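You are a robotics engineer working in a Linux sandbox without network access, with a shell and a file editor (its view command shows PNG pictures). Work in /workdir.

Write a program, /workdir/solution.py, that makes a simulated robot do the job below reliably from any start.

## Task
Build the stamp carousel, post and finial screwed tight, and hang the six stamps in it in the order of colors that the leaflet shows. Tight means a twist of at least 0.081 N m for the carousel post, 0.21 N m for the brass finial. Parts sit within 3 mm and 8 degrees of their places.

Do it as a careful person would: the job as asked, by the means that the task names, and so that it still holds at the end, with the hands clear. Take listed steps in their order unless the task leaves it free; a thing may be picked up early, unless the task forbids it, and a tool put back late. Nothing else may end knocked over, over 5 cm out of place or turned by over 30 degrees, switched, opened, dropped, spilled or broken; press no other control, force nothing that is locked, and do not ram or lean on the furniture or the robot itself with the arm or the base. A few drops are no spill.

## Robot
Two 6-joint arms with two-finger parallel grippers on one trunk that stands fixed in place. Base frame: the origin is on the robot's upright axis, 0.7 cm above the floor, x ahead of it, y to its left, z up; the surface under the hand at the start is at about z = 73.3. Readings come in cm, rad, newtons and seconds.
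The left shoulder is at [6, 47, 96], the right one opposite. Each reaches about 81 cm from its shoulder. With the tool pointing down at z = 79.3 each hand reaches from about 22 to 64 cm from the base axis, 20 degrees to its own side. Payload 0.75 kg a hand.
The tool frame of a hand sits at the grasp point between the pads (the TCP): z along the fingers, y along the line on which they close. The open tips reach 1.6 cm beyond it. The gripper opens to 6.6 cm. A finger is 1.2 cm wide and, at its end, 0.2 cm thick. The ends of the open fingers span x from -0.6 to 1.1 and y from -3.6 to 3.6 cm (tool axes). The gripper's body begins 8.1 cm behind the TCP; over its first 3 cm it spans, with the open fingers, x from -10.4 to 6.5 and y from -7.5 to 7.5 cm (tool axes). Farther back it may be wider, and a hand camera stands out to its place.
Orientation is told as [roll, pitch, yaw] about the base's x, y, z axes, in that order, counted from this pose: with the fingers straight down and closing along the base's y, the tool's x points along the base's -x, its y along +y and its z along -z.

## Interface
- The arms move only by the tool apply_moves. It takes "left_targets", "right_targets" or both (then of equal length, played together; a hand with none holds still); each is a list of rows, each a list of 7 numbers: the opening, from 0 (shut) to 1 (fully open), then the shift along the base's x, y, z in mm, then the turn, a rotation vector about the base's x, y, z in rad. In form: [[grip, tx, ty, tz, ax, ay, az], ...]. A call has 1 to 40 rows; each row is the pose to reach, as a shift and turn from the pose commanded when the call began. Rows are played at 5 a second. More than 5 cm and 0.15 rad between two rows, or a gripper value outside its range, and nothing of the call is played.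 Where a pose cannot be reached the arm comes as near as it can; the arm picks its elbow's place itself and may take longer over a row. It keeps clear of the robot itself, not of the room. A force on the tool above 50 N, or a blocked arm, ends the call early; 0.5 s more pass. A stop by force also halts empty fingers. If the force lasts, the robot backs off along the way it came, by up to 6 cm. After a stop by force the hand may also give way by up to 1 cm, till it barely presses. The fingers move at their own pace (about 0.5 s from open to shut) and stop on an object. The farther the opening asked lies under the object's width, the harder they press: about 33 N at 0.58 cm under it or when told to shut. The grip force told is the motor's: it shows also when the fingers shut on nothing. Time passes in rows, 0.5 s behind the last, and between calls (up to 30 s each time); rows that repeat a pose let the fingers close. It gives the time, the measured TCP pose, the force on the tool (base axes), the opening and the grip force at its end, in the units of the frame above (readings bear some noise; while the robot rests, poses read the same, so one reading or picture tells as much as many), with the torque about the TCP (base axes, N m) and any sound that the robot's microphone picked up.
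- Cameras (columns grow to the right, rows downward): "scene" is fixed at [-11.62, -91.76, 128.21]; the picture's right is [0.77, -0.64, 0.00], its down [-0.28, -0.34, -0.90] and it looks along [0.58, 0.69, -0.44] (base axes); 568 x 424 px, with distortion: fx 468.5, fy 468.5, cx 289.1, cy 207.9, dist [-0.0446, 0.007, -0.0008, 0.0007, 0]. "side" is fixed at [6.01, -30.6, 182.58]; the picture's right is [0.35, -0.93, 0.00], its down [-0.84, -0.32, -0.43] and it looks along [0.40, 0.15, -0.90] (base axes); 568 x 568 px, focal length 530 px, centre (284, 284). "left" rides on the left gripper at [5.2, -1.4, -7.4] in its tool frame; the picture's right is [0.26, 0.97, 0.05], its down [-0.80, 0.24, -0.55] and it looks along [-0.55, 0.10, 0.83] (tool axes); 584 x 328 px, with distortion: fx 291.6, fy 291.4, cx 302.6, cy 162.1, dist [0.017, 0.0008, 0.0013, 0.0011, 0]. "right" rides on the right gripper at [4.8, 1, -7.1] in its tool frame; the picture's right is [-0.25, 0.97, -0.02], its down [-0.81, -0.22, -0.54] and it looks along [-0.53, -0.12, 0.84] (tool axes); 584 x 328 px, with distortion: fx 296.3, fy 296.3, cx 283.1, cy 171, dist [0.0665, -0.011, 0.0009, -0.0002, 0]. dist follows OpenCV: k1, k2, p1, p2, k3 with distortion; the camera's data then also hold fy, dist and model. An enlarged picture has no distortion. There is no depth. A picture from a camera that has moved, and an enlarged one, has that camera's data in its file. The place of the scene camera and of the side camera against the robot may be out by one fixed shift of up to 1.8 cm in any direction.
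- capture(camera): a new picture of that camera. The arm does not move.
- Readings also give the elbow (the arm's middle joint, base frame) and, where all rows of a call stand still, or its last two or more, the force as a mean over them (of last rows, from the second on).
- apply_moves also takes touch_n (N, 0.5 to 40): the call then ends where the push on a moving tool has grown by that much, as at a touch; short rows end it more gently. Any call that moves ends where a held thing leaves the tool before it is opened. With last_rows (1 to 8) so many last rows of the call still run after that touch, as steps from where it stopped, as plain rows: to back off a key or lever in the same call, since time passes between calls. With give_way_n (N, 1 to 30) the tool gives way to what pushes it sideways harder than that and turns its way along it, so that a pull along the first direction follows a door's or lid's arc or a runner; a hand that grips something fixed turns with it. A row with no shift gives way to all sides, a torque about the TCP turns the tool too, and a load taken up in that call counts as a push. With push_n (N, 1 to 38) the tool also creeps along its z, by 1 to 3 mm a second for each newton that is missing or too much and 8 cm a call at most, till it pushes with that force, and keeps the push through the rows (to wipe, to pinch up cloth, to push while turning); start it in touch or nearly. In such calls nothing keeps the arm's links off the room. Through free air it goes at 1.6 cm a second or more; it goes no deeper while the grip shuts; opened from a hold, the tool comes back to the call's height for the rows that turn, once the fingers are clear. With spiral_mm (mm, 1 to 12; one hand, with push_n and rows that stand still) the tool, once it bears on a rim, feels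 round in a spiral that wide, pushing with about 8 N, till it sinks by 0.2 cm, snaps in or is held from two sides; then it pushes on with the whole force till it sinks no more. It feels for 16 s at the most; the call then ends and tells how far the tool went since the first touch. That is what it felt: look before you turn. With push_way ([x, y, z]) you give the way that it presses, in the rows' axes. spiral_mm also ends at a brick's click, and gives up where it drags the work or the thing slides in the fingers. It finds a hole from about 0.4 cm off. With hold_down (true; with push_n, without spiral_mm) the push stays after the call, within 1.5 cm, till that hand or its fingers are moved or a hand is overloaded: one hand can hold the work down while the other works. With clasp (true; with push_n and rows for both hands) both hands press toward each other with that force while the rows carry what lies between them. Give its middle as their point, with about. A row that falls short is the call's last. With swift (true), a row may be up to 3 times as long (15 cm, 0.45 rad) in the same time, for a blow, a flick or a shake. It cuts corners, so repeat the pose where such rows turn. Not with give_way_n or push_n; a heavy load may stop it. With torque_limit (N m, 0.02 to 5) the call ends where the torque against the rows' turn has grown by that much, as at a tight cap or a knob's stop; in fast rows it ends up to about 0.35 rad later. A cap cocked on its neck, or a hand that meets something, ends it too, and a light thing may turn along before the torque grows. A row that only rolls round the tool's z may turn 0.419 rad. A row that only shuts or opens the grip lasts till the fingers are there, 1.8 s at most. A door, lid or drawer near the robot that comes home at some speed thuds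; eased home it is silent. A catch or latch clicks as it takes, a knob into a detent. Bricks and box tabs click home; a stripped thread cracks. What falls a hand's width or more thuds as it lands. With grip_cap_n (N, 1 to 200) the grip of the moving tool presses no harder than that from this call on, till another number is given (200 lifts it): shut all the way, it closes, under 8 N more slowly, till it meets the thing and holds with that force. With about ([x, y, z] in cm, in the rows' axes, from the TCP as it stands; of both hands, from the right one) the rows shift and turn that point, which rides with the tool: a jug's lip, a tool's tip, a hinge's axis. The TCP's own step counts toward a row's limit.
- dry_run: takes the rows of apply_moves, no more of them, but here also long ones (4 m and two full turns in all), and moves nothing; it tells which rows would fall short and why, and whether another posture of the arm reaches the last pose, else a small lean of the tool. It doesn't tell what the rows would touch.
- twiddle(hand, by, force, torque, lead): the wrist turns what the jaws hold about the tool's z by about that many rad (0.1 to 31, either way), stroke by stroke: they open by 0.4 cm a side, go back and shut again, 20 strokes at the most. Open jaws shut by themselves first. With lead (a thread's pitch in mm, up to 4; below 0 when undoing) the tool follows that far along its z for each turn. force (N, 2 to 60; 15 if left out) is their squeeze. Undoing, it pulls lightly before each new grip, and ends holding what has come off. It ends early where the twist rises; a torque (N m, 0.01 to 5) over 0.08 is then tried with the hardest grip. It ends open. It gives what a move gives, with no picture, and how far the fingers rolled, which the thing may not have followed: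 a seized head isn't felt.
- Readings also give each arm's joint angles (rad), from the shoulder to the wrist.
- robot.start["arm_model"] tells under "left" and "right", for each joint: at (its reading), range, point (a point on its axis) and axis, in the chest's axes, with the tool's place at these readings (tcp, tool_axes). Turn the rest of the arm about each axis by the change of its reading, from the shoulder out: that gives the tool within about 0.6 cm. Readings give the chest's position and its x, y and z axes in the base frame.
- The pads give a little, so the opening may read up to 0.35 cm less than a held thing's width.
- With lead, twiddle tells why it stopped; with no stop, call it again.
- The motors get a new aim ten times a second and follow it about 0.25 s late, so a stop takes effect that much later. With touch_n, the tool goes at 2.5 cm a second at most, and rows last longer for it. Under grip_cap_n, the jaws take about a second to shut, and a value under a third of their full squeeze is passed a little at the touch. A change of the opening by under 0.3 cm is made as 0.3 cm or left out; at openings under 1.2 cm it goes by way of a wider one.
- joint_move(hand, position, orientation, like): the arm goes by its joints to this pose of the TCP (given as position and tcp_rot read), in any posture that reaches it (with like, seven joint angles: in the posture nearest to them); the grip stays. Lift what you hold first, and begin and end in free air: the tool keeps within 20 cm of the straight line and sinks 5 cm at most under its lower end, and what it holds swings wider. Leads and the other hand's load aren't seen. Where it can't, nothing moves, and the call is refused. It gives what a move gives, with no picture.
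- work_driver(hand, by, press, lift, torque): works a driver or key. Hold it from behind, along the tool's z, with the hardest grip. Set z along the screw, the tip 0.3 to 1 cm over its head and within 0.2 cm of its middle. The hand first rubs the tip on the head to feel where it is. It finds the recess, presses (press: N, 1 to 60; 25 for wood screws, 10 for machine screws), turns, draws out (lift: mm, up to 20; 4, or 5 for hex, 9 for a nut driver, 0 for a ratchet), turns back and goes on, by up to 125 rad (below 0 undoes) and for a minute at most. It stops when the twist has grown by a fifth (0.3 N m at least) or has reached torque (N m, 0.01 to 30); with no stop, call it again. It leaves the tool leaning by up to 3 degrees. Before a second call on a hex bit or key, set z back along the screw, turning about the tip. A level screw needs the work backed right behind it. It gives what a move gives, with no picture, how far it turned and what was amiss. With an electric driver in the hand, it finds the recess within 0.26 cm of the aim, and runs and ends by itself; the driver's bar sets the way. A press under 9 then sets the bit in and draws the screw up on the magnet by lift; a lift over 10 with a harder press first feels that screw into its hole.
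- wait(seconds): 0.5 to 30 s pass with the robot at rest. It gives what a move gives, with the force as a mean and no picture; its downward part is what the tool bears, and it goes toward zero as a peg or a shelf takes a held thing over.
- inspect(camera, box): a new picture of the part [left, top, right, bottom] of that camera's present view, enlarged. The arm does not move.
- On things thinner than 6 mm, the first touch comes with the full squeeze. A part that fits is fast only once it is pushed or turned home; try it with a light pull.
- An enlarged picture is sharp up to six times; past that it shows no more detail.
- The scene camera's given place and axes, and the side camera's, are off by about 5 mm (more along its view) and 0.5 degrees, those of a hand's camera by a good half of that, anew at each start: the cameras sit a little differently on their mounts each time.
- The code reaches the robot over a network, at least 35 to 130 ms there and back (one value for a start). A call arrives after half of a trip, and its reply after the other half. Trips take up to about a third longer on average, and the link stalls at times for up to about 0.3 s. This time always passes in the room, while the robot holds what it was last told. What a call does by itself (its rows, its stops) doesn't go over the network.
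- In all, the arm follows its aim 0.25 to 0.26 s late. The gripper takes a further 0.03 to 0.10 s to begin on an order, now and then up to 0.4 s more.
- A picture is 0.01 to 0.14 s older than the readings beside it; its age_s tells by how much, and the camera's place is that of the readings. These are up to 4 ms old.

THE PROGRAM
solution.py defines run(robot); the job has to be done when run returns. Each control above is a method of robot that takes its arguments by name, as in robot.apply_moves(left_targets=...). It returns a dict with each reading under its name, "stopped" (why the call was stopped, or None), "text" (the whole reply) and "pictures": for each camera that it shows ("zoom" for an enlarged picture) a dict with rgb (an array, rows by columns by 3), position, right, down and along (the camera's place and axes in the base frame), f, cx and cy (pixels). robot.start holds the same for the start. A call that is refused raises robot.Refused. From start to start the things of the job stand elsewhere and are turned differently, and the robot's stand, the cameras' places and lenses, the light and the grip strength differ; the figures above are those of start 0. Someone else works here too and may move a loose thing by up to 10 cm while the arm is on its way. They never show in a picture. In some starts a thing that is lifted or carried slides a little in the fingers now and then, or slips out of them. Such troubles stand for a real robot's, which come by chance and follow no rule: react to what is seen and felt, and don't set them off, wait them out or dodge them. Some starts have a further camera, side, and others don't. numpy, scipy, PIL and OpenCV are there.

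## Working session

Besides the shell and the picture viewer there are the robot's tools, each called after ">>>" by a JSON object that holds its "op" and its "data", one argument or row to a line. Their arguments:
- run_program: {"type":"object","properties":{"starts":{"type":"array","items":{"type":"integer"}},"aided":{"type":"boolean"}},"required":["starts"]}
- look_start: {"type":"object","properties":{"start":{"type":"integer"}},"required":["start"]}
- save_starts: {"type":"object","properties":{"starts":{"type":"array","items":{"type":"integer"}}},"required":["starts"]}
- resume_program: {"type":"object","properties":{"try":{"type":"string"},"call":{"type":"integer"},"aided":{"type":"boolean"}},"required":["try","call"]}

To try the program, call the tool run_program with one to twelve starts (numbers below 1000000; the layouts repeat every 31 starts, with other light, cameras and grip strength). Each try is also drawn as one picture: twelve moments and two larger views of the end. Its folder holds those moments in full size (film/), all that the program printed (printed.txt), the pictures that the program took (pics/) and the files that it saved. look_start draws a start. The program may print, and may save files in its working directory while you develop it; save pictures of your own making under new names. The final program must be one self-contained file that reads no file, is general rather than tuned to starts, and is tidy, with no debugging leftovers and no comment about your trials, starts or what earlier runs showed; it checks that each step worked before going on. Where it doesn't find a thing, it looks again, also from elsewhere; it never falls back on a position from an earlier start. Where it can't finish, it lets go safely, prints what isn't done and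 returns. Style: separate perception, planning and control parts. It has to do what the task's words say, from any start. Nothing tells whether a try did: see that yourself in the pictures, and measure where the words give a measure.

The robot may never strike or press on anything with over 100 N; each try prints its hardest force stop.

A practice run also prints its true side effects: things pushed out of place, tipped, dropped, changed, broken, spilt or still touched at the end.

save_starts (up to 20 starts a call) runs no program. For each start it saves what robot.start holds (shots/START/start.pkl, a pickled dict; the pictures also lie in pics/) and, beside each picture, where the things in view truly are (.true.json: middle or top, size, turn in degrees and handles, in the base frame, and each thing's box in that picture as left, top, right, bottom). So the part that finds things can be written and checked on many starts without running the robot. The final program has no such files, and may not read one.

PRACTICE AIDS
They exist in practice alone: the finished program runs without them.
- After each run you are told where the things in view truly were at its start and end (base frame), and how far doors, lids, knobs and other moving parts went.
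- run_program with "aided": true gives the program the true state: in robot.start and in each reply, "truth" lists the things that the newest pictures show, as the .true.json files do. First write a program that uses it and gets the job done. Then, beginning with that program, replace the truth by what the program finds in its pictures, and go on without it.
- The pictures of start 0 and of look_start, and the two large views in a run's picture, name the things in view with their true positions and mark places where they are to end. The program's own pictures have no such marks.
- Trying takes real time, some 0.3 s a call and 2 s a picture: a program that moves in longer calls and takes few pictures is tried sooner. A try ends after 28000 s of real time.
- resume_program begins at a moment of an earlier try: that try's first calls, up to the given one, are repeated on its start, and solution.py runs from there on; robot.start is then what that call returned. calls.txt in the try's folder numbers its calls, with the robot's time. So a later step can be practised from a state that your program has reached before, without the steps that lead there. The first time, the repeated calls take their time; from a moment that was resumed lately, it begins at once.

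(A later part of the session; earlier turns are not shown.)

>>> {"op": "run_program", "data": {
  "starts": [155,156,157,158,159,160,161,162,163,164,165,166]
}}

```text
start 155: the program ran to its end; ended at 1596 s after 1029 calls; force stops 0; side effects: none; picture: runs/076_start155/film.png
truly, at the start (base frame, cm): carousel foot middle [41.5, -10.5, 74.8], turned -56.0 degrees; stamp holder disc middle [53.6, -54.1, 74.7], turned -151.0 degrees; red office stamp middle [44.4, 0.1, 74.4], turned 146.0 degrees; yellow office stamp middle [51.6, 17.5, 74.4], turned 94.0 degrees; green office stamp middle [54.3, 22.8, 76.6], turned -153.0 degrees; blue office stamp middle [53.2, 29.7, 76.6], turned 101.0 degrees; white office stamp middle [41.7, 15.1, 77.2], turned 178.0 degrees; black office stamp middle [31.6, 7.0, 77.2], turned 109.0 degrees; carousel post middle [37.3, -43.5, 80.2], turned -133.0 degrees; brass finial middle [28.4, -44.3, 74.2], turned 45.0 degrees; stamp board middle [36.3, 14.5, 73.6], turned -79.0 degrees; carousel leaflet middle [65.5, -14.5, 86.5], turned -87.0 degrees; carousel board middle [46.8, -51.5, 74.0], turned -94.0 degrees
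truly, at the end (base frame, cm): carousel foot middle [30.1, -9.3, 74.8], turned -70.0 degrees; stamp holder disc middle [30.1, -9.2, 86.9], turned -107.0 degrees; red office stamp middle [28.6, -14.2, 85.5], turned -16.0 degrees; yellow office stamp middle [33.7, -13.0, 85.5], turned 42.0 degrees; green office stamp middle [35.2, -8.0, 85.5], turned 102.0 degrees; blue office stamp middle [31.5, -4.3, 85.5], turned -16.0 degrees; white office stamp middle [26.6, -5.5, 85.5], turned -137.0 degrees; black office stamp middle [25.0, -10.5, 85.5], turned -78.0 degrees; carousel post middle [30.1, -9.3, 82.1], turned -162.0 degrees; brass finial middle [30.1, -9.3, 88.7], turned -26.0 degrees; carousel board middle [46.8, -51.5, 74.0], turned -94.0 degrees
Trouble: the left arm stopped: stopped in row 8 (left hand): the held thing left the tool; the commanded pose is now the measured one.
The carousel is built and the stamps hang in it.

start 156: the program ran to its end; ended at 1391 s after 907 calls; force stops 0; side effects: none; picture: runs/076_start156/film.png
truly, at the start (base frame, cm): carousel foot middle [45.9, -0.9, 75.8], turned 128.0 degrees; stamp holder disc middle [62.9, -37.3, 75.7], turned 1.0 degrees; red office stamp middle [50.8, 31.6, 78.3], turned -109.0 degrees; yellow office stamp middle [42.1, 30.3, 78.3], turned 105.0 degrees; green office stamp middle [29.2, 38.0, 77.7], turned 162.0 degrees; blue office stamp middle [45.8, 37.7, 78.3], turned -136.0 degrees; white office stamp middle [32.3, 20.9, 77.7], turned -140.0 degrees; black office stamp middle [51.4, 18.7, 77.7], turned -131.0 degrees; carousel post middle [41.4, -24.6, 81.4], turned 139.0 degrees; brass finial middle [38.1, -25.3, 75.8], turned 16.0 degrees; stamp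 board middle [48.1, 31.7, 74.5], turned -84.0 degrees; carousel board middle [51.6, -32.7, 75.0], turned -86.0 degrees; carousel leaflet middle [73.9, 6.6, 87.5], turned -84.0 degrees
truly, at the end (base frame, cm): carousel foot middle [35.8, -7.6, 75.8], turned 121.0 degrees; stamp holder disc middle [35.9, -7.6, 88.4], turned 26.0 degrees; red office stamp middle [35.5, -13.0, 86.8], turned 175.0 degrees; yellow office stamp middle [40.3, -10.6, 86.8], turned 56.0 degrees; green office stamp middle [40.8, -5.2, 86.8], turned -63.0 degrees; blue office stamp middle [36.2, -2.3, 86.8], turned -4.0 degrees; white office stamp middle [31.4, -4.7, 86.8], turned -124.0 degrees; black office stamp middle [31.1, -10.0, 86.8], turned -64.0 degrees; carousel post middle [35.8, -7.6, 83.3], turned 46.0 degrees; brass finial middle [35.8, -7.6, 90.2], turned -124.0 degrees; stamp board middle [47.9, 31.7, 74.5], turned -84.0 degrees; carousel board middle [51.6, -32.7, 75.0], turned -86.0 degrees
Trouble: the foot is not where it was seen.
The carousel is built and the stamps hang in it.

start 157: the program ran to its end; ended at 1476 s after 1046 calls; force stops 0; side effects: none; picture: runs/076_start157/film.png
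truly, at the start (base frame, cm): carousel foot middle [45.2, -9.0, 75.2], turned -59.0 degrees; stamp holder disc middle [54.8, -46.7, 75.1], turned 25.0 degrees; red office stamp middle [59.3, 23.5, 77.6], turned -28.0 degrees; yellow office stamp middle [35.6, 15.8, 74.9], turned -101.0 degrees; green office stamp middle [54.4, 24.8, 77.6], turned 67.0 degrees; blue office stamp middle [55.8, 11.0, 77.6], turned -28.0 degrees; white office stamp middle [52.4, 34.8, 77.0], turned 143.0 degrees; black office stamp middle [33.0, 13.5, 77.0], turned 13.0 degrees; carousel post middle [36.5, -37.3, 80.4], turned 108.0 degrees; brass finial middle [58.8, -34.8, 74.7], turned -19.0 degrees; stamp board middle [50.1, 18.0, 74.0], turned -88.0 degrees
truly, at the end (base frame, cm): carousel foot middle [37.0, -8.2, 75.2], turned -82.0 degrees; stamp holder disc middle [37.1, -8.2, 86.9], turned 62.0 degrees; red office stamp middle [34.8, -12.6, 85.5], turned -27.0 degrees; yellow office stamp middle [39.7, -12.4, 85.5], turned 33.0 degrees; green office stamp middle [42.1, -8.0, 85.5], turned -87.0 degrees; blue office stamp middle [39.4, -3.8, 85.5], turned -28.0 degrees; white office stamp middle [34.4, -4.0, 85.5], turned 32.0 degrees; black office stamp middle [32.1, -8.4, 85.5], turned -87.0 degrees; carousel post middle [37.0, -8.2, 82.2], turned 2.0 degrees; brass finial middle [37.0, -8.2, 88.6], turned -121.0 degrees; carousel board middle [42.5, -44.1, 74.5], turned -83.0 degrees
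The carousel is built and the stamps hang in it.

start 158: the program ran to its end; ended at 1709 s after 1164 calls; force stops 0; side effects: none; picture: runs/076_start158/film.png
truly, at the start (base frame, cm): carousel foot middle [45.2, -14.6, 76.0], turned 91.0 degrees; stamp holder disc middle [49.4, -38.9, 75.9], turned 87.0 degrees; red office stamp middle [30.3, 7.6, 77.9], turned 56.0 degrees; yellow office stamp middle [56.4, 9.7, 77.9], turned 8.0 degrees; green office stamp middle [36.7, 21.9, 78.5], turned 84.0 degrees; blue office stamp middle [35.5, 27.9, 78.5], turned 104.0 degrees; white office stamp middle [38.6, 34.5, 78.5], turned 36.0 degrees; black office stamp middle [55.7, 26.2, 77.9], turned -58.0 degrees; carousel post middle [34.7, -34.2, 81.6], turned -174.0 degrees; brass finial middle [32.8, -27.6, 76.1], turned -54.0 degrees; stamp board middle [40.8, 25.0, 74.7], turned -87.0 degrees; carousel board middle [42.2, -41.5, 75.2], turned -96.0 degrees; carousel leaflet middle [71.9, -6.8, 87.7], turned -87.0 degrees
truly, at the end (base frame, cm): carousel foot middle [32.0, -7.9, 76.0], turned 28.0 degrees; stamp holder disc middle [32.0, -7.9, 88.4], turned 63.0 degrees; red office stamp middle [29.6, -12.6, 86.9], turned 153.0 degrees; yellow office stamp middle [34.9, -12.4, 86.9], turned 33.0 degrees; green office stamp middle [37.3, -7.7, 86.9], turned -87.0 degrees; blue office stamp middle [34.4, -3.2, 86.9], turned -27.0 degrees; white office stamp middle [29.2, -3.5, 86.9], turned 32.0 degrees; black office stamp middle [26.7, -8.1, 86.9], turned -89.0 degrees; carousel post middle [32.0, -7.9, 83.4], turned -154.0 degrees; brass finial middle [32.0, -7.9, 90.2], turned -164.0 degrees; carousel board middle [42.7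, -41.4, 75.2], turned -96.0 degrees; stamp board middle [40.8, 25.0, 74.7], turned -87.0 degrees
Trouble: the right arm stopped: stopped in row 8 (right hand): the held thing left the tool; the commanded pose is now the measured one.
Trouble: the finial sits askew in the fingers.
The carousel is built and the stamps hang in it.

start 159: the program ran to its end; ended at 1306 s after 820 calls; force stops 0; side effects: none; picture: runs/076_start159/film.png
truly, at the start (base frame, cm): carousel foot middle [46.1, -9.4, 76.1], turned 108.0 degrees; stamp holder disc middle [46.1, -43.6, 75.9], turned 42.0 degrees; white office stamp middle [49.8, 17.0, 78.5], turned 34.0 degrees; yellow office stamp middle [30.0, 26.6, 78.5], turned -141.0 degrees; green office stamp middle [42.1, 11.6, 78.5], turned -73.0 degrees; blue office stamp middle [48.5, 26.6, 78.5], turned 177.0 degrees; red office stamp middle [42.7, 19.1, 78.5], turned -30.0 degrees; black office stamp middle [27.9, 19.5, 78.5], turned -1.0 degrees; carousel post middle [32.1, -32.2, 81.5], turned 63.0 degrees; brass finial middle [34.9, -39.9, 76.1], turned -29.0 degrees; stamp board middle [39.4, 22.0, 74.8], turned -50.0 degrees; carousel board middle [38.9, -42.8, 75.3], turned -101.0 degrees; carousel leaflet middle [69.4, -7.9, 87.8], turned -89.0 degrees
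truly, at the end (base frame, cm): carousel foot middle [31.4, -5.7, 76.1], turned 83.0 degrees; stamp holder disc middle [31.4, -5.7, 88.2], turned 85.0 degrees; white office stamp middle [30.9, -10.8, 86.7], turned -4.0 degrees; yellow office stamp middle [35.7, -8.7, 86.7], turned 55.0 degrees; green office stamp middle [36.0, -3.4, 86.7], turned -64.0 degrees; blue office stamp middle [31.8, -0.5, 86.7], turned 175.0 degrees; red office stamp middle [27.1, -2.8, 86.7], turned -126.0 degrees; black office stamp middle [26.7, -7.8, 86.7], turned 114.0 degrees; carousel post middle [31.4, -5.7, 83.3], turned 134.0 degrees; brass finial middle [31.4, -5.7, 90.0], turned -3.0 degrees; carousel board middle [38.9, -42.8, 75.3], turned -101.0 degrees; stamp board middle [39.4, 22.0, 74.8], turned -50.0 degrees
The carousel is built and the stamps hang in it.

start 160: the program ran to its end; ended at 1519 s after 1020 calls; force stops 0; side effects: none; picture: runs/076_start160/film.png
truly, at the start (base frame, cm): carousel foot middle [47.0, -15.5, 76.4], turned 84.0 degrees; stamp holder disc middle [55.7, -47.9, 76.2], turned 174.0 degrees; red office stamp middle [56.0, 7.5, 78.2], turned -15.0 degrees; yellow office stamp middle [32.9, 8.4, 78.8], turned -173.0 degrees; green office stamp middle [45.7, 9.6, 78.8], turned 113.0 degrees; blue office stamp middle [28.1, 21.9, 76.0], turned -77.0 degrees; white office stamp middle [44.7, 15.0, 78.8], turned -136.0 degrees; black office stamp middle [41.7, -2.6, 76.0], turned -4.0 degrees; carousel post middle [39.0, -37.0, 82.0], turned 51.0 degrees; brass finial middle [43.0, -35.1, 76.4], turned -43.0 degrees; stamp board middle [42.8, 12.7, 75.1], turned -91.0 degrees; carousel board middle [47.6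, -44.5, 75.5], turned -84.0 degrees; carousel leaflet middle [73.2, -19.2, 88.0], turned -90.0 degrees
truly, at the end (base frame, cm): carousel foot middle [34.9, -14.1, 76.4], turned 71.0 degrees; stamp holder disc middle [34.9, -14.1, 88.9], turned -155.0 degrees; red office stamp middle [34.4, -19.4, 87.4], turned -6.0 degrees; yellow office stamp middle [39.3, -17.2, 87.4], turned -126.0 degrees; green office stamp middle [39.8, -11.9, 87.4], turned 115.0 degrees; blue office stamp middle [35.5, -8.7, 87.4], turned -5.0 degrees; white office stamp middle [30.6, -11.0, 87.4], turned -126.0 degrees; black office stamp middle [30.1, -16.4, 87.4], turned 115.0 degrees; carousel post middle [34.9, -14.1, 83.9], turned 42.0 degrees; brass finial middle [34.9, -14.1, 90.8], turned -20.0 degrees; carousel board middle [47.5, -44.5, 75.5], turned -84.0 degrees
The carousel is built and the stamps hang in it.

start 161: the program ran to its end; ended at 1811 s after 1373 calls; force stops 0; side effects: none; picture: runs/076_start161/film.png
truly, at the start (base frame, cm): carousel foot middle [43.0, -22.3, 75.6], turned -106.0 degrees; stamp holder disc middle [48.7, -43.3, 75.5], turned 154.0 degrees; red office stamp middle [52.5, 23.5, 77.4], turned 122.0 degrees; yellow office stamp middle [31.2, 8.5, 77.4], turned 121.0 degrees; green office stamp middle [49.8, 16.6, 78.0], turned 138.0 degrees; blue office stamp middle [32.1, 20.1, 78.0], turned -164.0 degrees; white office stamp middle [39.7, 2.6, 78.0], turned 111.0 degrees; black office stamp middle [29.9, 29.3, 77.4], turned -36.0 degrees; carousel post middle [37.6, -41.8, 80.9], turned 67.0 degrees; brass finial middle [43.4, -55.8, 75.7], turned 109.0 degrees; stamp board middle [42.4, 14.9,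 74.4], turned -71.0 degrees; carousel board middle [44.3, -50.7, 74.9], turned -83.0 degrees; carousel leaflet middle [72.1, -4.8, 87.4], turned -85.0 degrees
truly, at the end (base frame, cm): carousel foot middle [34.0, -10.1, 75.6], turned -128.0 degrees; stamp holder disc middle [34.0, -10.1, 87.4], turned -160.0 degrees; red office stamp middle [33.2, -15.0, 86.0], turned 169.0 degrees; yellow office stamp middle [37.9, -13.3, 86.0], turned -130.0 degrees; green office stamp middle [38.7, -8.3, 86.0], turned 111.0 degrees; blue office stamp middle [34.9, -5.2, 86.0], turned -10.0 degrees; white office stamp middle [30.1, -6.9, 86.0], turned -129.0 degrees; black office stamp middle [29.3, -11.9, 86.0], turned 110.0 degrees; carousel post middle [34.0, -10.1, 82.7], turned -6.0 degrees; brass finial middle [34.0, -10.1, 89.1], turned -174.0 degrees; carousel board middle [44.3, -50.7, 74.9], turned -83.0 degrees
Trouble: the right arm stopped: stopped in row 4 (right hand): the held thing left the tool; the commanded pose is now the measured one.
The carousel is built and the stamps hang in it.

start 162: the program ran to its end; ended at 1249 s after 832 calls; force stops 0; side effects: none; picture: runs/076_start162/film.png
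truly, at the start (base frame, cm): carousel foot middle [45.1, -2.2, 76.2], turned 99.0 degrees; stamp holder disc middle [47.4, -36.3, 76.0], turned 83.0 degrees; red office stamp middle [36.1, 9.7, 78.6], turned 137.0 degrees; yellow office stamp middle [40.8, 15.4, 78.6], turned 162.0 degrees; green office stamp middle [56.0, 32.1, 77.9], turned -90.0 degrees; blue office stamp middle [47.2, 28.0, 78.6], turned -99.0 degrees; white office stamp middle [42.6, 9.1, 78.6], turned 173.0 degrees; black office stamp middle [28.5, 31.0, 78.6], turned 150.0 degrees; carousel post middle [31.9, -37.0, 81.5], turned 172.0 degrees; brass finial middle [33.3, -53.8, 76.2], turned -176.0 degrees; stamp board middle [36.5, 19.6, 75.0], turned -91.0 degrees; carousel leaflet middle [69.3, -9.4, 87.9], turned -91.0 degrees; carousel board middle [40.4, -47.1, 75.4], turned -92.0 degrees
truly, at the end (base frame, cm): carousel foot middle [35.0, -6.6, 76.2], turned 75.0 degrees; stamp holder disc middle [34.9, -6.7, 88.0], turned 106.0 degrees; red office stamp middle [31.4, -10.3, 86.6], turned 135.0 degrees; yellow office stamp middle [36.3, -11.6, 86.6], turned -165.0 degrees; green office stamp middle [39.8, -7.9, 86.6], turned -104.0 degrees; blue office stamp middle [38.4, -3.0, 86.6], turned 136.0 degrees; white office stamp middle [33.5, -1.8, 86.6], turned -163.0 degrees; black office stamp middle [30.0, -5.5, 86.6], turned -104.0 degrees; carousel post middle [35.0, -6.6, 83.2], turned 67.0 degrees; brass finial middle [35.0, -6.6, 89.8], turned 6.0 degrees; carousel board middle [40.4, -47.1, 75.4], turned -92.0 degrees; stamp board middle [36.5, 19.6, 75.0], turned -91.0 degrees
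Trouble: the foot is not where it was seen.
The carousel is built and the stamps hang in it.

start 163: the program ran to its end; ended at 1251 s after 821 calls; force stops 0; side effects: none; picture: runs/076_start163/film.png
truly, at the start (base frame, cm): carousel foot middle [45.3, -6.8, 76.1], turned -94.0 degrees; stamp holder disc middle [51.8, -37.4, 75.7], turned 89.0 degrees; red office stamp middle [57.2, 28.2, 77.8], turned 97.0 degrees; yellow office stamp middle [31.9, 20.9, 77.8], turned -167.0 degrees; green office stamp middle [42.4, 41.0, 77.8], turned 79.0 degrees; blue office stamp middle [42.7, 25.3, 78.3], turned -116.0 degrees; white office stamp middle [44.8, 8.7, 77.8], turned -37.0 degrees; black office stamp middle [51.0, 21.2, 78.3], turned 168.0 degrees; carousel post middle [27.3, -28.6, 81.1], turned -97.0 degrees; brass finial middle [37.2, -29.2, 76.1], turned 49.0 degrees; stamp board middle [45.0, 27.2, 74.9], turned -93.0 degrees; carousel board middle [36.7, -37.4, 75.3], turned -92.0 degrees; carousel leaflet middle [68.6, -4.9, 87.9], turned -101.0 degrees
truly, at the end (base frame, cm): carousel foot middle [31.5, -6.0, 76.1], turned -114.0 degrees; stamp holder disc middle [31.5, -6.1, 87.3], turned 140.0 degrees; red office stamp middle [30.7, -10.9, 86.0], turned -10.0 degrees; yellow office stamp middle [35.2, -9.1, 86.0], turned 50.0 degrees; green office stamp middle [36.0, -4.4, 86.0], turned 110.0 degrees; blue office stamp middle [32.4, -1.3, 86.0], turned 171.0 degrees; white office stamp middle [27.8, -3.0, 86.0], turned -130.0 degrees; black office stamp middle [27.0, -7.7, 86.0], turned 109.0 degrees; carousel post middle [31.5, -6.0, 82.8], turned -170.0 degrees; brass finial middle [31.5, -6.0, 89.0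], turned 3.0 degrees; carousel board middle [36.7, -37.4, 75.3], turned -92.0 degrees; stamp board middle [45.0, 27.2, 74.9], turned -93.0 degrees
The carousel is built and the stamps hang in it.

start 164: the program ran to its end; ended at 1290 s after 829 calls; force stops 0; side effects: none; picture: runs/076_start164/film.png
truly, at the start (base frame, cm): carousel foot middle [39.7, -8.7, 76.1], turned -50.0 degrees; stamp holder disc middle [51.0, -30.6, 75.8], turned 33.0 degrees; white office stamp middle [42.4, 11.7, 78.0], turned -162.0 degrees; yellow office stamp middle [53.4, 14.5, 78.6], turned 19.0 degrees; green office stamp middle [34.2, 13.1, 78.0], turned -145.0 degrees; blue office stamp middle [37.7, 21.6, 78.0], turned 118.0 degrees; red office stamp middle [69.0, 27.8, 75.7], turned 135.0 degrees; black office stamp middle [60.3, 25.5, 78.6], turned 113.0 degrees; carousel post middle [38.2, -35.3, 81.9], turned 62.0 degrees; brass finial middle [48.2, -48.1, 76.1], turned 104.0 degrees; stamp board middle [54.2, 20.7, 74.7], turned -78.0 degrees
truly, at the end (base frame, cm): carousel foot middle [39.4, -8.3, 76.1], turned -58.0 degrees; stamp holder disc middle [39.4, -8.3, 89.1], turned 22.0 degrees; white office stamp middle [38.7, -13.8, 87.5], turned 173.0 degrees; yellow office stamp middle [43.7, -11.7, 87.5], turned 51.0 degrees; green office stamp middle [44.5, -6.2, 87.5], turned 110.0 degrees; blue office stamp middle [40.1, -2.7, 87.5], turned 173.0 degrees; red office stamp middle [34.9, -4.9, 87.5], turned 53.0 degrees; black office stamp middle [34.2, -10.4, 87.5], turned 112.0 degrees; carousel post middle [39.4, -8.3, 83.9], turned -175.0 degrees; brass finial middle [39.4, -8.3, 91.0], turned 33.0 degrees; carousel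 board middle [43.2, -45.7, 75.2], turned -96.0 degrees
The carousel is built and the stamps hang in it.

start 165: the program ran to its end; ended at 1495 s after 1014 calls; force stops 0; side effects: none; picture: runs/076_start165/film.png
truly, at the start (base frame, cm): carousel foot middle [48.2, -6.3, 76.0], turned -5.0 degrees; stamp holder disc middle [43.6, -39.7, 75.8], turned 85.0 degrees; white office stamp middle [43.5, 9.1, 75.6], turned 14.0 degrees; yellow office stamp middle [39.0, 15.1, 78.2], turned -120.0 degrees; green office stamp middle [61.6, 29.5, 77.6], turned -120.0 degrees; blue office stamp middle [62.1, 37.6, 77.6], turned -173.0 degrees; red office stamp middle [31.5, 26.1, 77.6], turned -7.0 degrees; black office stamp middle [62.0, 18.1, 77.6], turned -95.0 degrees; carousel post middle [35.4, -25.0, 80.9], turned 125.0 degrees; brass finial middle [61.1, -32.4, 75.4], turned 68.0 degrees; stamp board middle [47.0, 24.8, 74.8], turned -87.0 degrees; carousel board middle [45.1, -32.4, 75.2], turned -90.0 degrees
truly, at the end (base frame, cm): carousel foot middle [35.5, -8.7, 76.0], turned -35.0 degrees; stamp holder disc middle [35.5, -8.7, 87.1], turned 91.0 degrees; white office stamp middle [31.4, -11.1, 85.8], turned -60.0 degrees; yellow office stamp middle [35.6, -13.5, 85.8], turned -180.0 degrees; green office stamp middle [39.7, -11.0, 85.8], turned -118.0 degrees; blue office stamp middle [39.6, -6.2, 85.8], turned 121.0 degrees; red office stamp middle [35.4, -3.9, 85.8], turned 180.0 degrees; black office stamp middle [31.3, -6.4, 85.8], turned -120.0 degrees; carousel post middle [35.5, -8.7, 82.6], turned -143.0 degrees; brass finial middle [35.5, -8.7, 88.7], turned 55.0 degrees; carousel board middle [45.1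, -32.4, 75.2], turned -90.0 degrees; stamp board middle [47.0, 24.8, 74.8], turned -87.0 degrees
The carousel is built and the stamps hang in it.

start 166: the program ran to its end; ended at 1406 s after 967 calls; force stops 0; side effects: none; picture: runs/076_start166/film.png
truly, at the start (base frame, cm): carousel foot middle [52.4, -10.7, 75.3], turned 10.0 degrees; stamp holder disc middle [58.9, -28.1, 75.1], turned 19.0 degrees; red office stamp middle [47.2, 36.5, 77.0], turned -25.0 degrees; yellow office stamp middle [33.6, 13.9, 77.0], turned 124.0 degrees; green office stamp middle [63.3, 15.7, 77.0], turned 73.0 degrees; blue office stamp middle [42.3, 6.2, 74.9], turned 7.0 degrees; white office stamp middle [62.7, 32.5, 77.0], turned 178.0 degrees; black office stamp middle [32.9, 25.6, 77.0], turned 61.0 degrees; carousel post middle [47.4, -26.7, 80.4], turned -142.0 degrees; brass finial middle [45.1, -52.0, 74.7], turned 77.0 degrees; stamp board middle [48.3, 22.3, 74.1], turned -86.0 degrees
truly, at the end (base frame, cm): carousel foot middle [39.5, -9.7, 75.3], turned -7.0 degrees; stamp holder disc middle [39.5, -9.6, 86.7], turned 42.0 degrees; red office stamp middle [35.9, -12.9, 85.3], turned 131.0 degrees; yellow office stamp middle [40.5, -14.5, 85.3], turned -166.0 degrees; green office stamp middle [44.1, -11.2, 85.3], turned 69.0 degrees; blue office stamp middle [43.2, -6.4, 85.3], turned 135.0 degrees; white office stamp middle [38.5, -4.9, 85.3], turned -168.0 degrees; black office stamp middle [34.9, -8.1, 85.3], turned -108.0 degrees; carousel post middle [39.5, -9.7, 82.1], turned -123.0 degrees; brass finial middle [39.5, -9.7, 88.3], turned -18.0 degrees; carousel board middle [55.3, -35.4, 74.5], turned -81.0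 degrees; stamp board middle [48.3, 22.3, 74.1], turned -86.0 degrees
The carousel is built and the stamps hang in it.
```

```bash
cd /workdir/dev; cmp ../solution.py cand_076.py && cmp ../solution.py ../runs/076_start155/solution.py && echo "solution.py is the tried one"; cat chk.py; echo ------; cat mont.py; echo ------; python3 chk.py <<'E'
155 74.8 82.1 88.7 30.1 -9.2 86.9 -107 28.6 -14.2 -16 33.7 -13.0 42 35.2 -8.0 102 31.5 -4.3 -16 26.6 -5.5 -137 25.0 -10.5 -78
156 75.8 83.3 90.2 35.9 -7.6 88.4 26 35.5 -13.0 175 40.3 -10.6 56 40.8 -5.2 -63 36.2 -2.3 -4 31.4 -4.7 -124 31.1 -10.0 -64
157 75.2 82.2 88.6 37.1 -8.2 86.9 62 34.8 -12.6 -27 39.7 -12.4 33 42.1 -8.0 -87 39.4 -3.8 -28 34.4 -4.0 32 32.1 -8.4 -87
158 76.0 83.4 90.2 32.0 -7.9 88.4 63 29.6 -12.6 153 34.9 -12.4 33 37.3 -7.7 -87 34.4 -3.2 -27 29.2 -3.5 32 26.7 -8.1 -89
159 76.1 83.3 90.0 31.4 -5.7 88.2 85 30.9 -10.8 -4 35.7 -8.7 55 36.0 -3.4 -64 31.8 -0.5 175 27.1 -2.8 -126 26.7 -7.8 114
160 76.4 83.9 90.8 34.9 -14.1 88.9 -155 34.4 -19.4 -6 39.3 -17.2 -126 39.8 -11.9 115 35.5 -8.7 -5 30.6 -11.0 -126 30.1 -16.4 115
161 75.6 82.7 89.1 34.0 -10.1 87.4 -160 33.2 -15.0 169 37.9 -13.3 -130 38.7 -8.3 111 34.9 -5.2 -10 30.1 -6.9 -129 29.3 -11.9 110
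162 76.2 83.2 89.8 34.9 -6.7 88.0 106 31.4 -10.3 135 36.3 -11.6 -165 39.8 -7.9 -104 38.4 -3.0 136 33.5 -1.8 -163 30.0 -5.5 -104
163 76.1 82.8 89.0 31.5 -6.1 87.3 140 30.7 -10.9 -10 35.2 -9.1 50 36.0 -4.4 110 32.4 -1.3 171 27.8 -3.0 -130 27.0 -7.7 109
164 76.1 83.9 91.0 39.4 -8.3 89.1 22 38.7 -13.8 173 43.7 -11.7 51 44.5 -6.2 110 40.1 -2.7 173 34.9 -4.9 53 34.2 -10.4 112
165 76.0 82.6 88.7 35.5 -8.7 87.1 91 31.4 -11.1 -60 35.6 -13.5 -180 39.7 -11.0 -118 39.6 -6.2 121 35.4 -3.9 180 31.3 -6.4 -120
166 75.3 82.1 88.3 39.5 -9.6 86.7 42 35.9 -12.9 131 40.5 -14.5 -166 44.1 -11.2 69 43.2 -6.4 135 38.5 -4.9 -168 34.9 -8.1 -108
E
```

```text
solution.py is the tried one
import sys,numpy as np
w=lambda a,p:(a+p/2)%p-p/2
for line in sys.stdin:
    v=line.split()
    if not v: continue
    s=v[0];v=np.array(v[1:],float)
    fz,pz,nz=v[:3];d=v[3:7];S=v[7:].reshape(6,3)
    sc=(d[2]-fz)/12.15
    rel=S[:,:2]-d[:2];a=np.degrees(np.arctan2(rel[:,1],rel[:,0]));da=w(a-d[3],60)
    off=np.hypot(np.radians(da)*52*sc,(np.linalg.norm(rel,axis=1)-5.2*sc)*10)
    print(s,'scale %.2f'%sc,'worst mm %.1f'%off.max(),'yaw %d'%abs(w(S[:,2]-(a-da)-90,180)).max(),'order',(np.diff(a)%360/60).round().astype(int),'post %.2f finial %.2f'%((pz-fz)/sc,(nz-d[2])/sc))
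------
import sys,glob,json,cv2,numpy as np
tiles=[]
sift=cv2.SIFT_create(1500)
def pics(d): return sorted(glob.glob('/workdir/runs/%s/pics/*_[lr]*.json'%d),key=lambda f:int(f.split('/')[-1].split('_')[0]))
ref=cv2.imread('/workdir/dev/leaf_ref.png')
K,D=sift.detectAndCompute(ref,None)
def panel(fs):
    out=[]
    for f in fs[2:22]:
        im=cv2.resize(cv2.imread(f[:-4]+'png'),None,fx=2,fy=2);k,d=sift.detectAndCompute(im,None)
        m=[a for a,b in cv2.BFMatcher().knnMatch(d,D,2) if a.distance<.75*b.distance]
        if len(m)<25: continue
        H,ok=cv2.findHomography(np.float32([k[a.queryIdx].pt for a in m]),np.float32([K[a.trainIdx].pt for a in m]),cv2.RANSAC,2)
        if ok.sum()>22: out.append(cv2.warpPerspective(im,H,(420,300))[150:300,290:420])
    out=sorted(out,key=lambda o:-o.mean())[:7]
    return cv2.resize(np.median(out,0).astype(np.uint8),(174,200))
for line in sys.stdin:
    d,x,y,z=line.split();P=np.array([x,y,z],float)
    fs=sorted(glob.glob('/workdir/runs/%s/pics/*_[lr]*.json'%d),key=lambda f:int(f.split('/')[-1].split('_')[0]))
    J=[json.load(open(f)) for f in fs]
    def proj(j,p):
        v=p-np.array(j['position']);z=v@j['along'];return np.stack([v@j['right']/z*j['f']+j['cx'],v@j['down']/z*j['f']+j['cy']],-1)
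    k=min(range(2,22),key=lambda k:J[k]['down'][2]*-1 if False else -abs(J[k]['down'][2]))
    a=cv2.imread(fs[k][:-4]+'png')
    if J[k]['down'][2]>0: a=a[::-1,::-1]
    a=panel(fs)
    best=min(range(len(fs)-9,len(fs)),key=lambda k:np.linalg.norm(proj(J[k],P)-[292,110]))
    g=np.linspace(8,-8,200);G=P+np.stack([*np.meshgrid(g,g,indexing='ij'),np.full((200,200),1.0)],-1)
    b=cv2.remap(cv2.imread(fs[best][:-4]+'png'),proj(J[best],G).astype(np.float32),None,cv2.INTER_LINEAR)
    t=np.ascontiguousarray(np.hstack([a,b]));cv2.putText(t,d.split('start')[1],(2,16),0,.6,(0,0,255),2);tiles.append(t)
while len(tiles)%3: tiles.append(tiles[0]*0)
cv2.imwrite('/workdir/view/order.png',np.vstack([np.hstack(tiles[i:i+3]) for i in range(0,len(tiles),3)]))
------
155 scale 1.00 worst mm 1.4 yaw 1 order [1 1 1 1 1] post 7.33 finial 1.81
156 scale 1.04 worst mm 1.2 yaw 1 order [1 1 1 1 1] post 7.23 finial 1.74
157 scale 0.96 worst mm 0.7 yaw 1 order [1 1 1 1 1] post 7.27 finial 1.77
158 scale 1.02 worst mm 1.0 yaw 2 order [1 1 1 1 1] post 7.25 finial 1.76
159 scale 1.00 worst mm 1.5 yaw 1 order [1 1 1 1 1] post 7.23 finial 1.81
160 scale 1.03 worst mm 1.5 yaw 1 order [1 1 1 1 1] post 7.29 finial 1.85
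161 scale 0.97 worst mm 1.1 yaw 1 order [1 1 1 1 1] post 7.31 finial 1.75
162 scale 0.97 worst mm 0.7 yaw 1 order [1 1 1 1 1] post 7.21 finial 1.85
163 scale 0.92 worst mm 1.0 yaw 1 order [1 1 1 1 1] post 7.27 finial 1.84
164 scale 1.07 worst mm 1.2 yaw 2 order [1 1 1 1 1] post 7.29 finial 1.78
165 scale 0.91 worst mm 0.6 yaw 1 order [1 1 1 1 1] post 7.22 finial 1.75
166 scale 0.94 worst mm 1.3 yaw 3 order [1 1 1 1 1] post 7.25 finial 1.71
```

>>> {"op": "save_starts", "data": {
  "starts": [155,156,157,158,159,160,161,162,163,164,165,166]
}}

```text
shots/155: start.pkl, pics/000_scene.true.json, pics/000_right.true.json, pics/000_left.true.json, pics/000_side.true.json
shots/156: start.pkl, pics/000_scene.true.json, pics/000_right.true.json, pics/000_left.true.json, pics/000_side.true.json
shots/157: start.pkl, pics/000_scene.true.json, pics/000_right.true.json, pics/000_left.true.json, pics/000_side.true.json
shots/158: start.pkl, pics/000_scene.true.json, pics/000_right.true.json, pics/000_left.true.json, pics/000_side.true.json
shots/159: start.pkl, pics/000_scene.true.json, pics/000_right.true.json, pics/000_left.true.json, pics/000_side.true.json
shots/160: start.pkl, pics/000_scene.true.json, pics/000_right.true.json, pics/000_left.true.json, pics/000_side.true.json
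shots/161: start.pkl, pics/000_scene.true.json, pics/000_right.true.json, pics/000_left.true.json, pics/000_side.true.json
shots/162: start.pkl, pics/000_scene.true.json, pics/000_right.true.json, pics/000_left.true.json, pics/000_side.true.json
shots/163: start.pkl, pics/000_scene.true.json, pics/000_right.true.json, pics/000_left.true.json, pics/000_side.true.json
shots/164: start.pkl, pics/000_scene.true.json, pics/000_right.true.json, pics/000_left.true.json, pics/000_side.true.json
shots/165: start.pkl, pics/000_scene.true.json, pics/000_right.true.json, pics/000_left.true.json, pics/000_side.true.json
shots/166: start.pkl, pics/000_scene.true.json, pics/000_right.true.json, pics/000_left.true.json, pics/000_side.true.json
```

```bash
cd /workdir/dev; python3 mont.py <<'E'
076_start155 30.1 -9.2 86.9
076_start156 35.9 -7.6 88.4
076_start157 37.1 -8.2 86.9
076_start158 32.0 -7.9 88.4
076_start159 31.4 -5.7 88.2
076_start160 34.9 -14.1 88.9
076_start161 34.0 -10.1 87.4
076_start162 34.9 -6.7 88.0
076_start163 31.5 -6.1 87.3
076_start164 39.4 -8.3 89.1
076_start165 35.5 -8.7 87.1
076_start166 39.5 -9.6 86.7
E
cat sheet.py
```

```text
import sys,glob,cv2,numpy as np
d,a,b,out=sys.argv[1],int(sys.argv[2]),int(sys.argv[3]),sys.argv[4]
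n=lambda f:int(f.split('/')[-1].split('_')[0])
fs=[f for f in sorted(glob.glob('/workdir/runs/%s/pics/*_[lr]*.png'%d),key=n) if a<=n(f)<=b]
T=[]
for f in fs:
    t=cv2.resize(cv2.imread(f),(146,82));cv2.putText(t,f.split('/')[-1][:-4][:6],(2,12),0,.4,(0,0,255),1);T.append(t)
W=12
while len(T)%W:T.append(T[0]*0)
cv2.imwrite(out,np.vstack([np.hstack(T[i:i+W]) for i in range(0,len(T),W)]))
print(len(fs))
```

View /workdir/view/order.png

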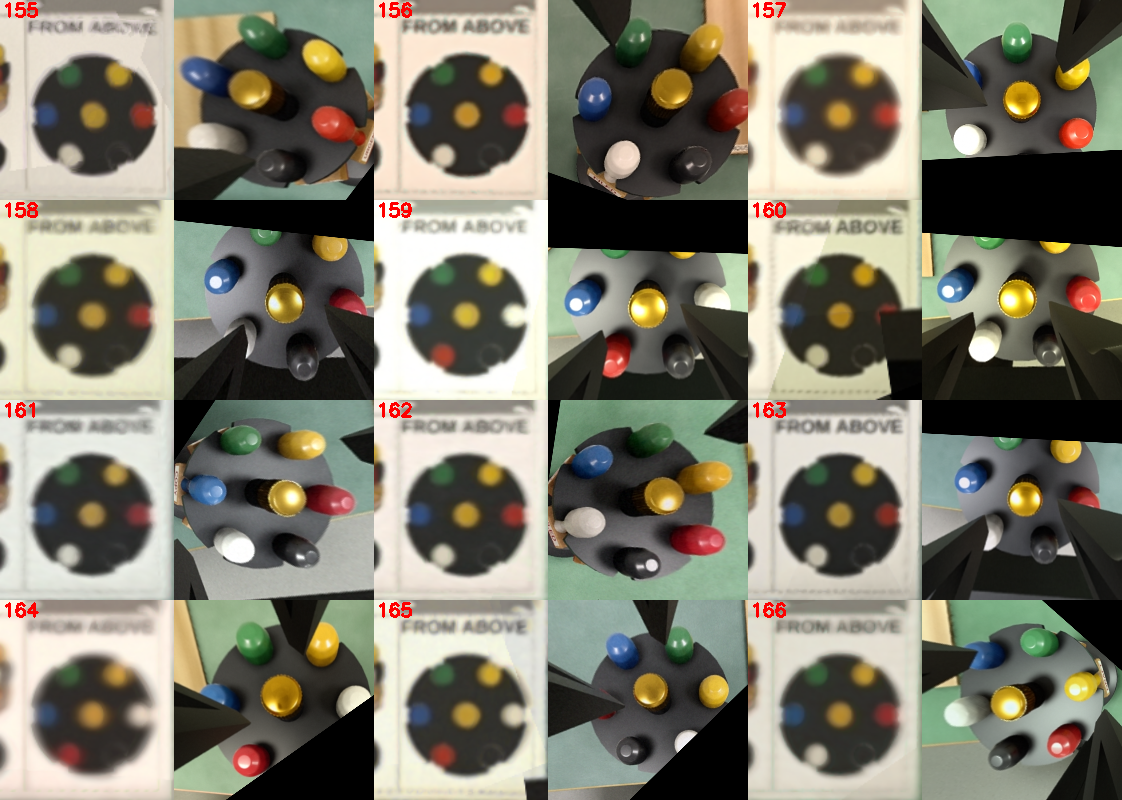

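```bash
cd /workdir/dev; for s in 155 158 161; do python3 sheet.py 076_start$s 160 2500 ../view/s$s.png; done; python3 sheet.py 076_start156 85 300 ../view/s156.png; python3 sheet.py 076_start162 85 300 ../view/s162.png; python3 -c "
import cv2,numpy as np
cv2.imwrite('/workdir/view/s156_162.png',np.vstack([cv2.imread('/workdir/view/s156.png'),cv2.imread('/workdir/view/s162.png')]))"
```

```text
131
148
134
53
54
```

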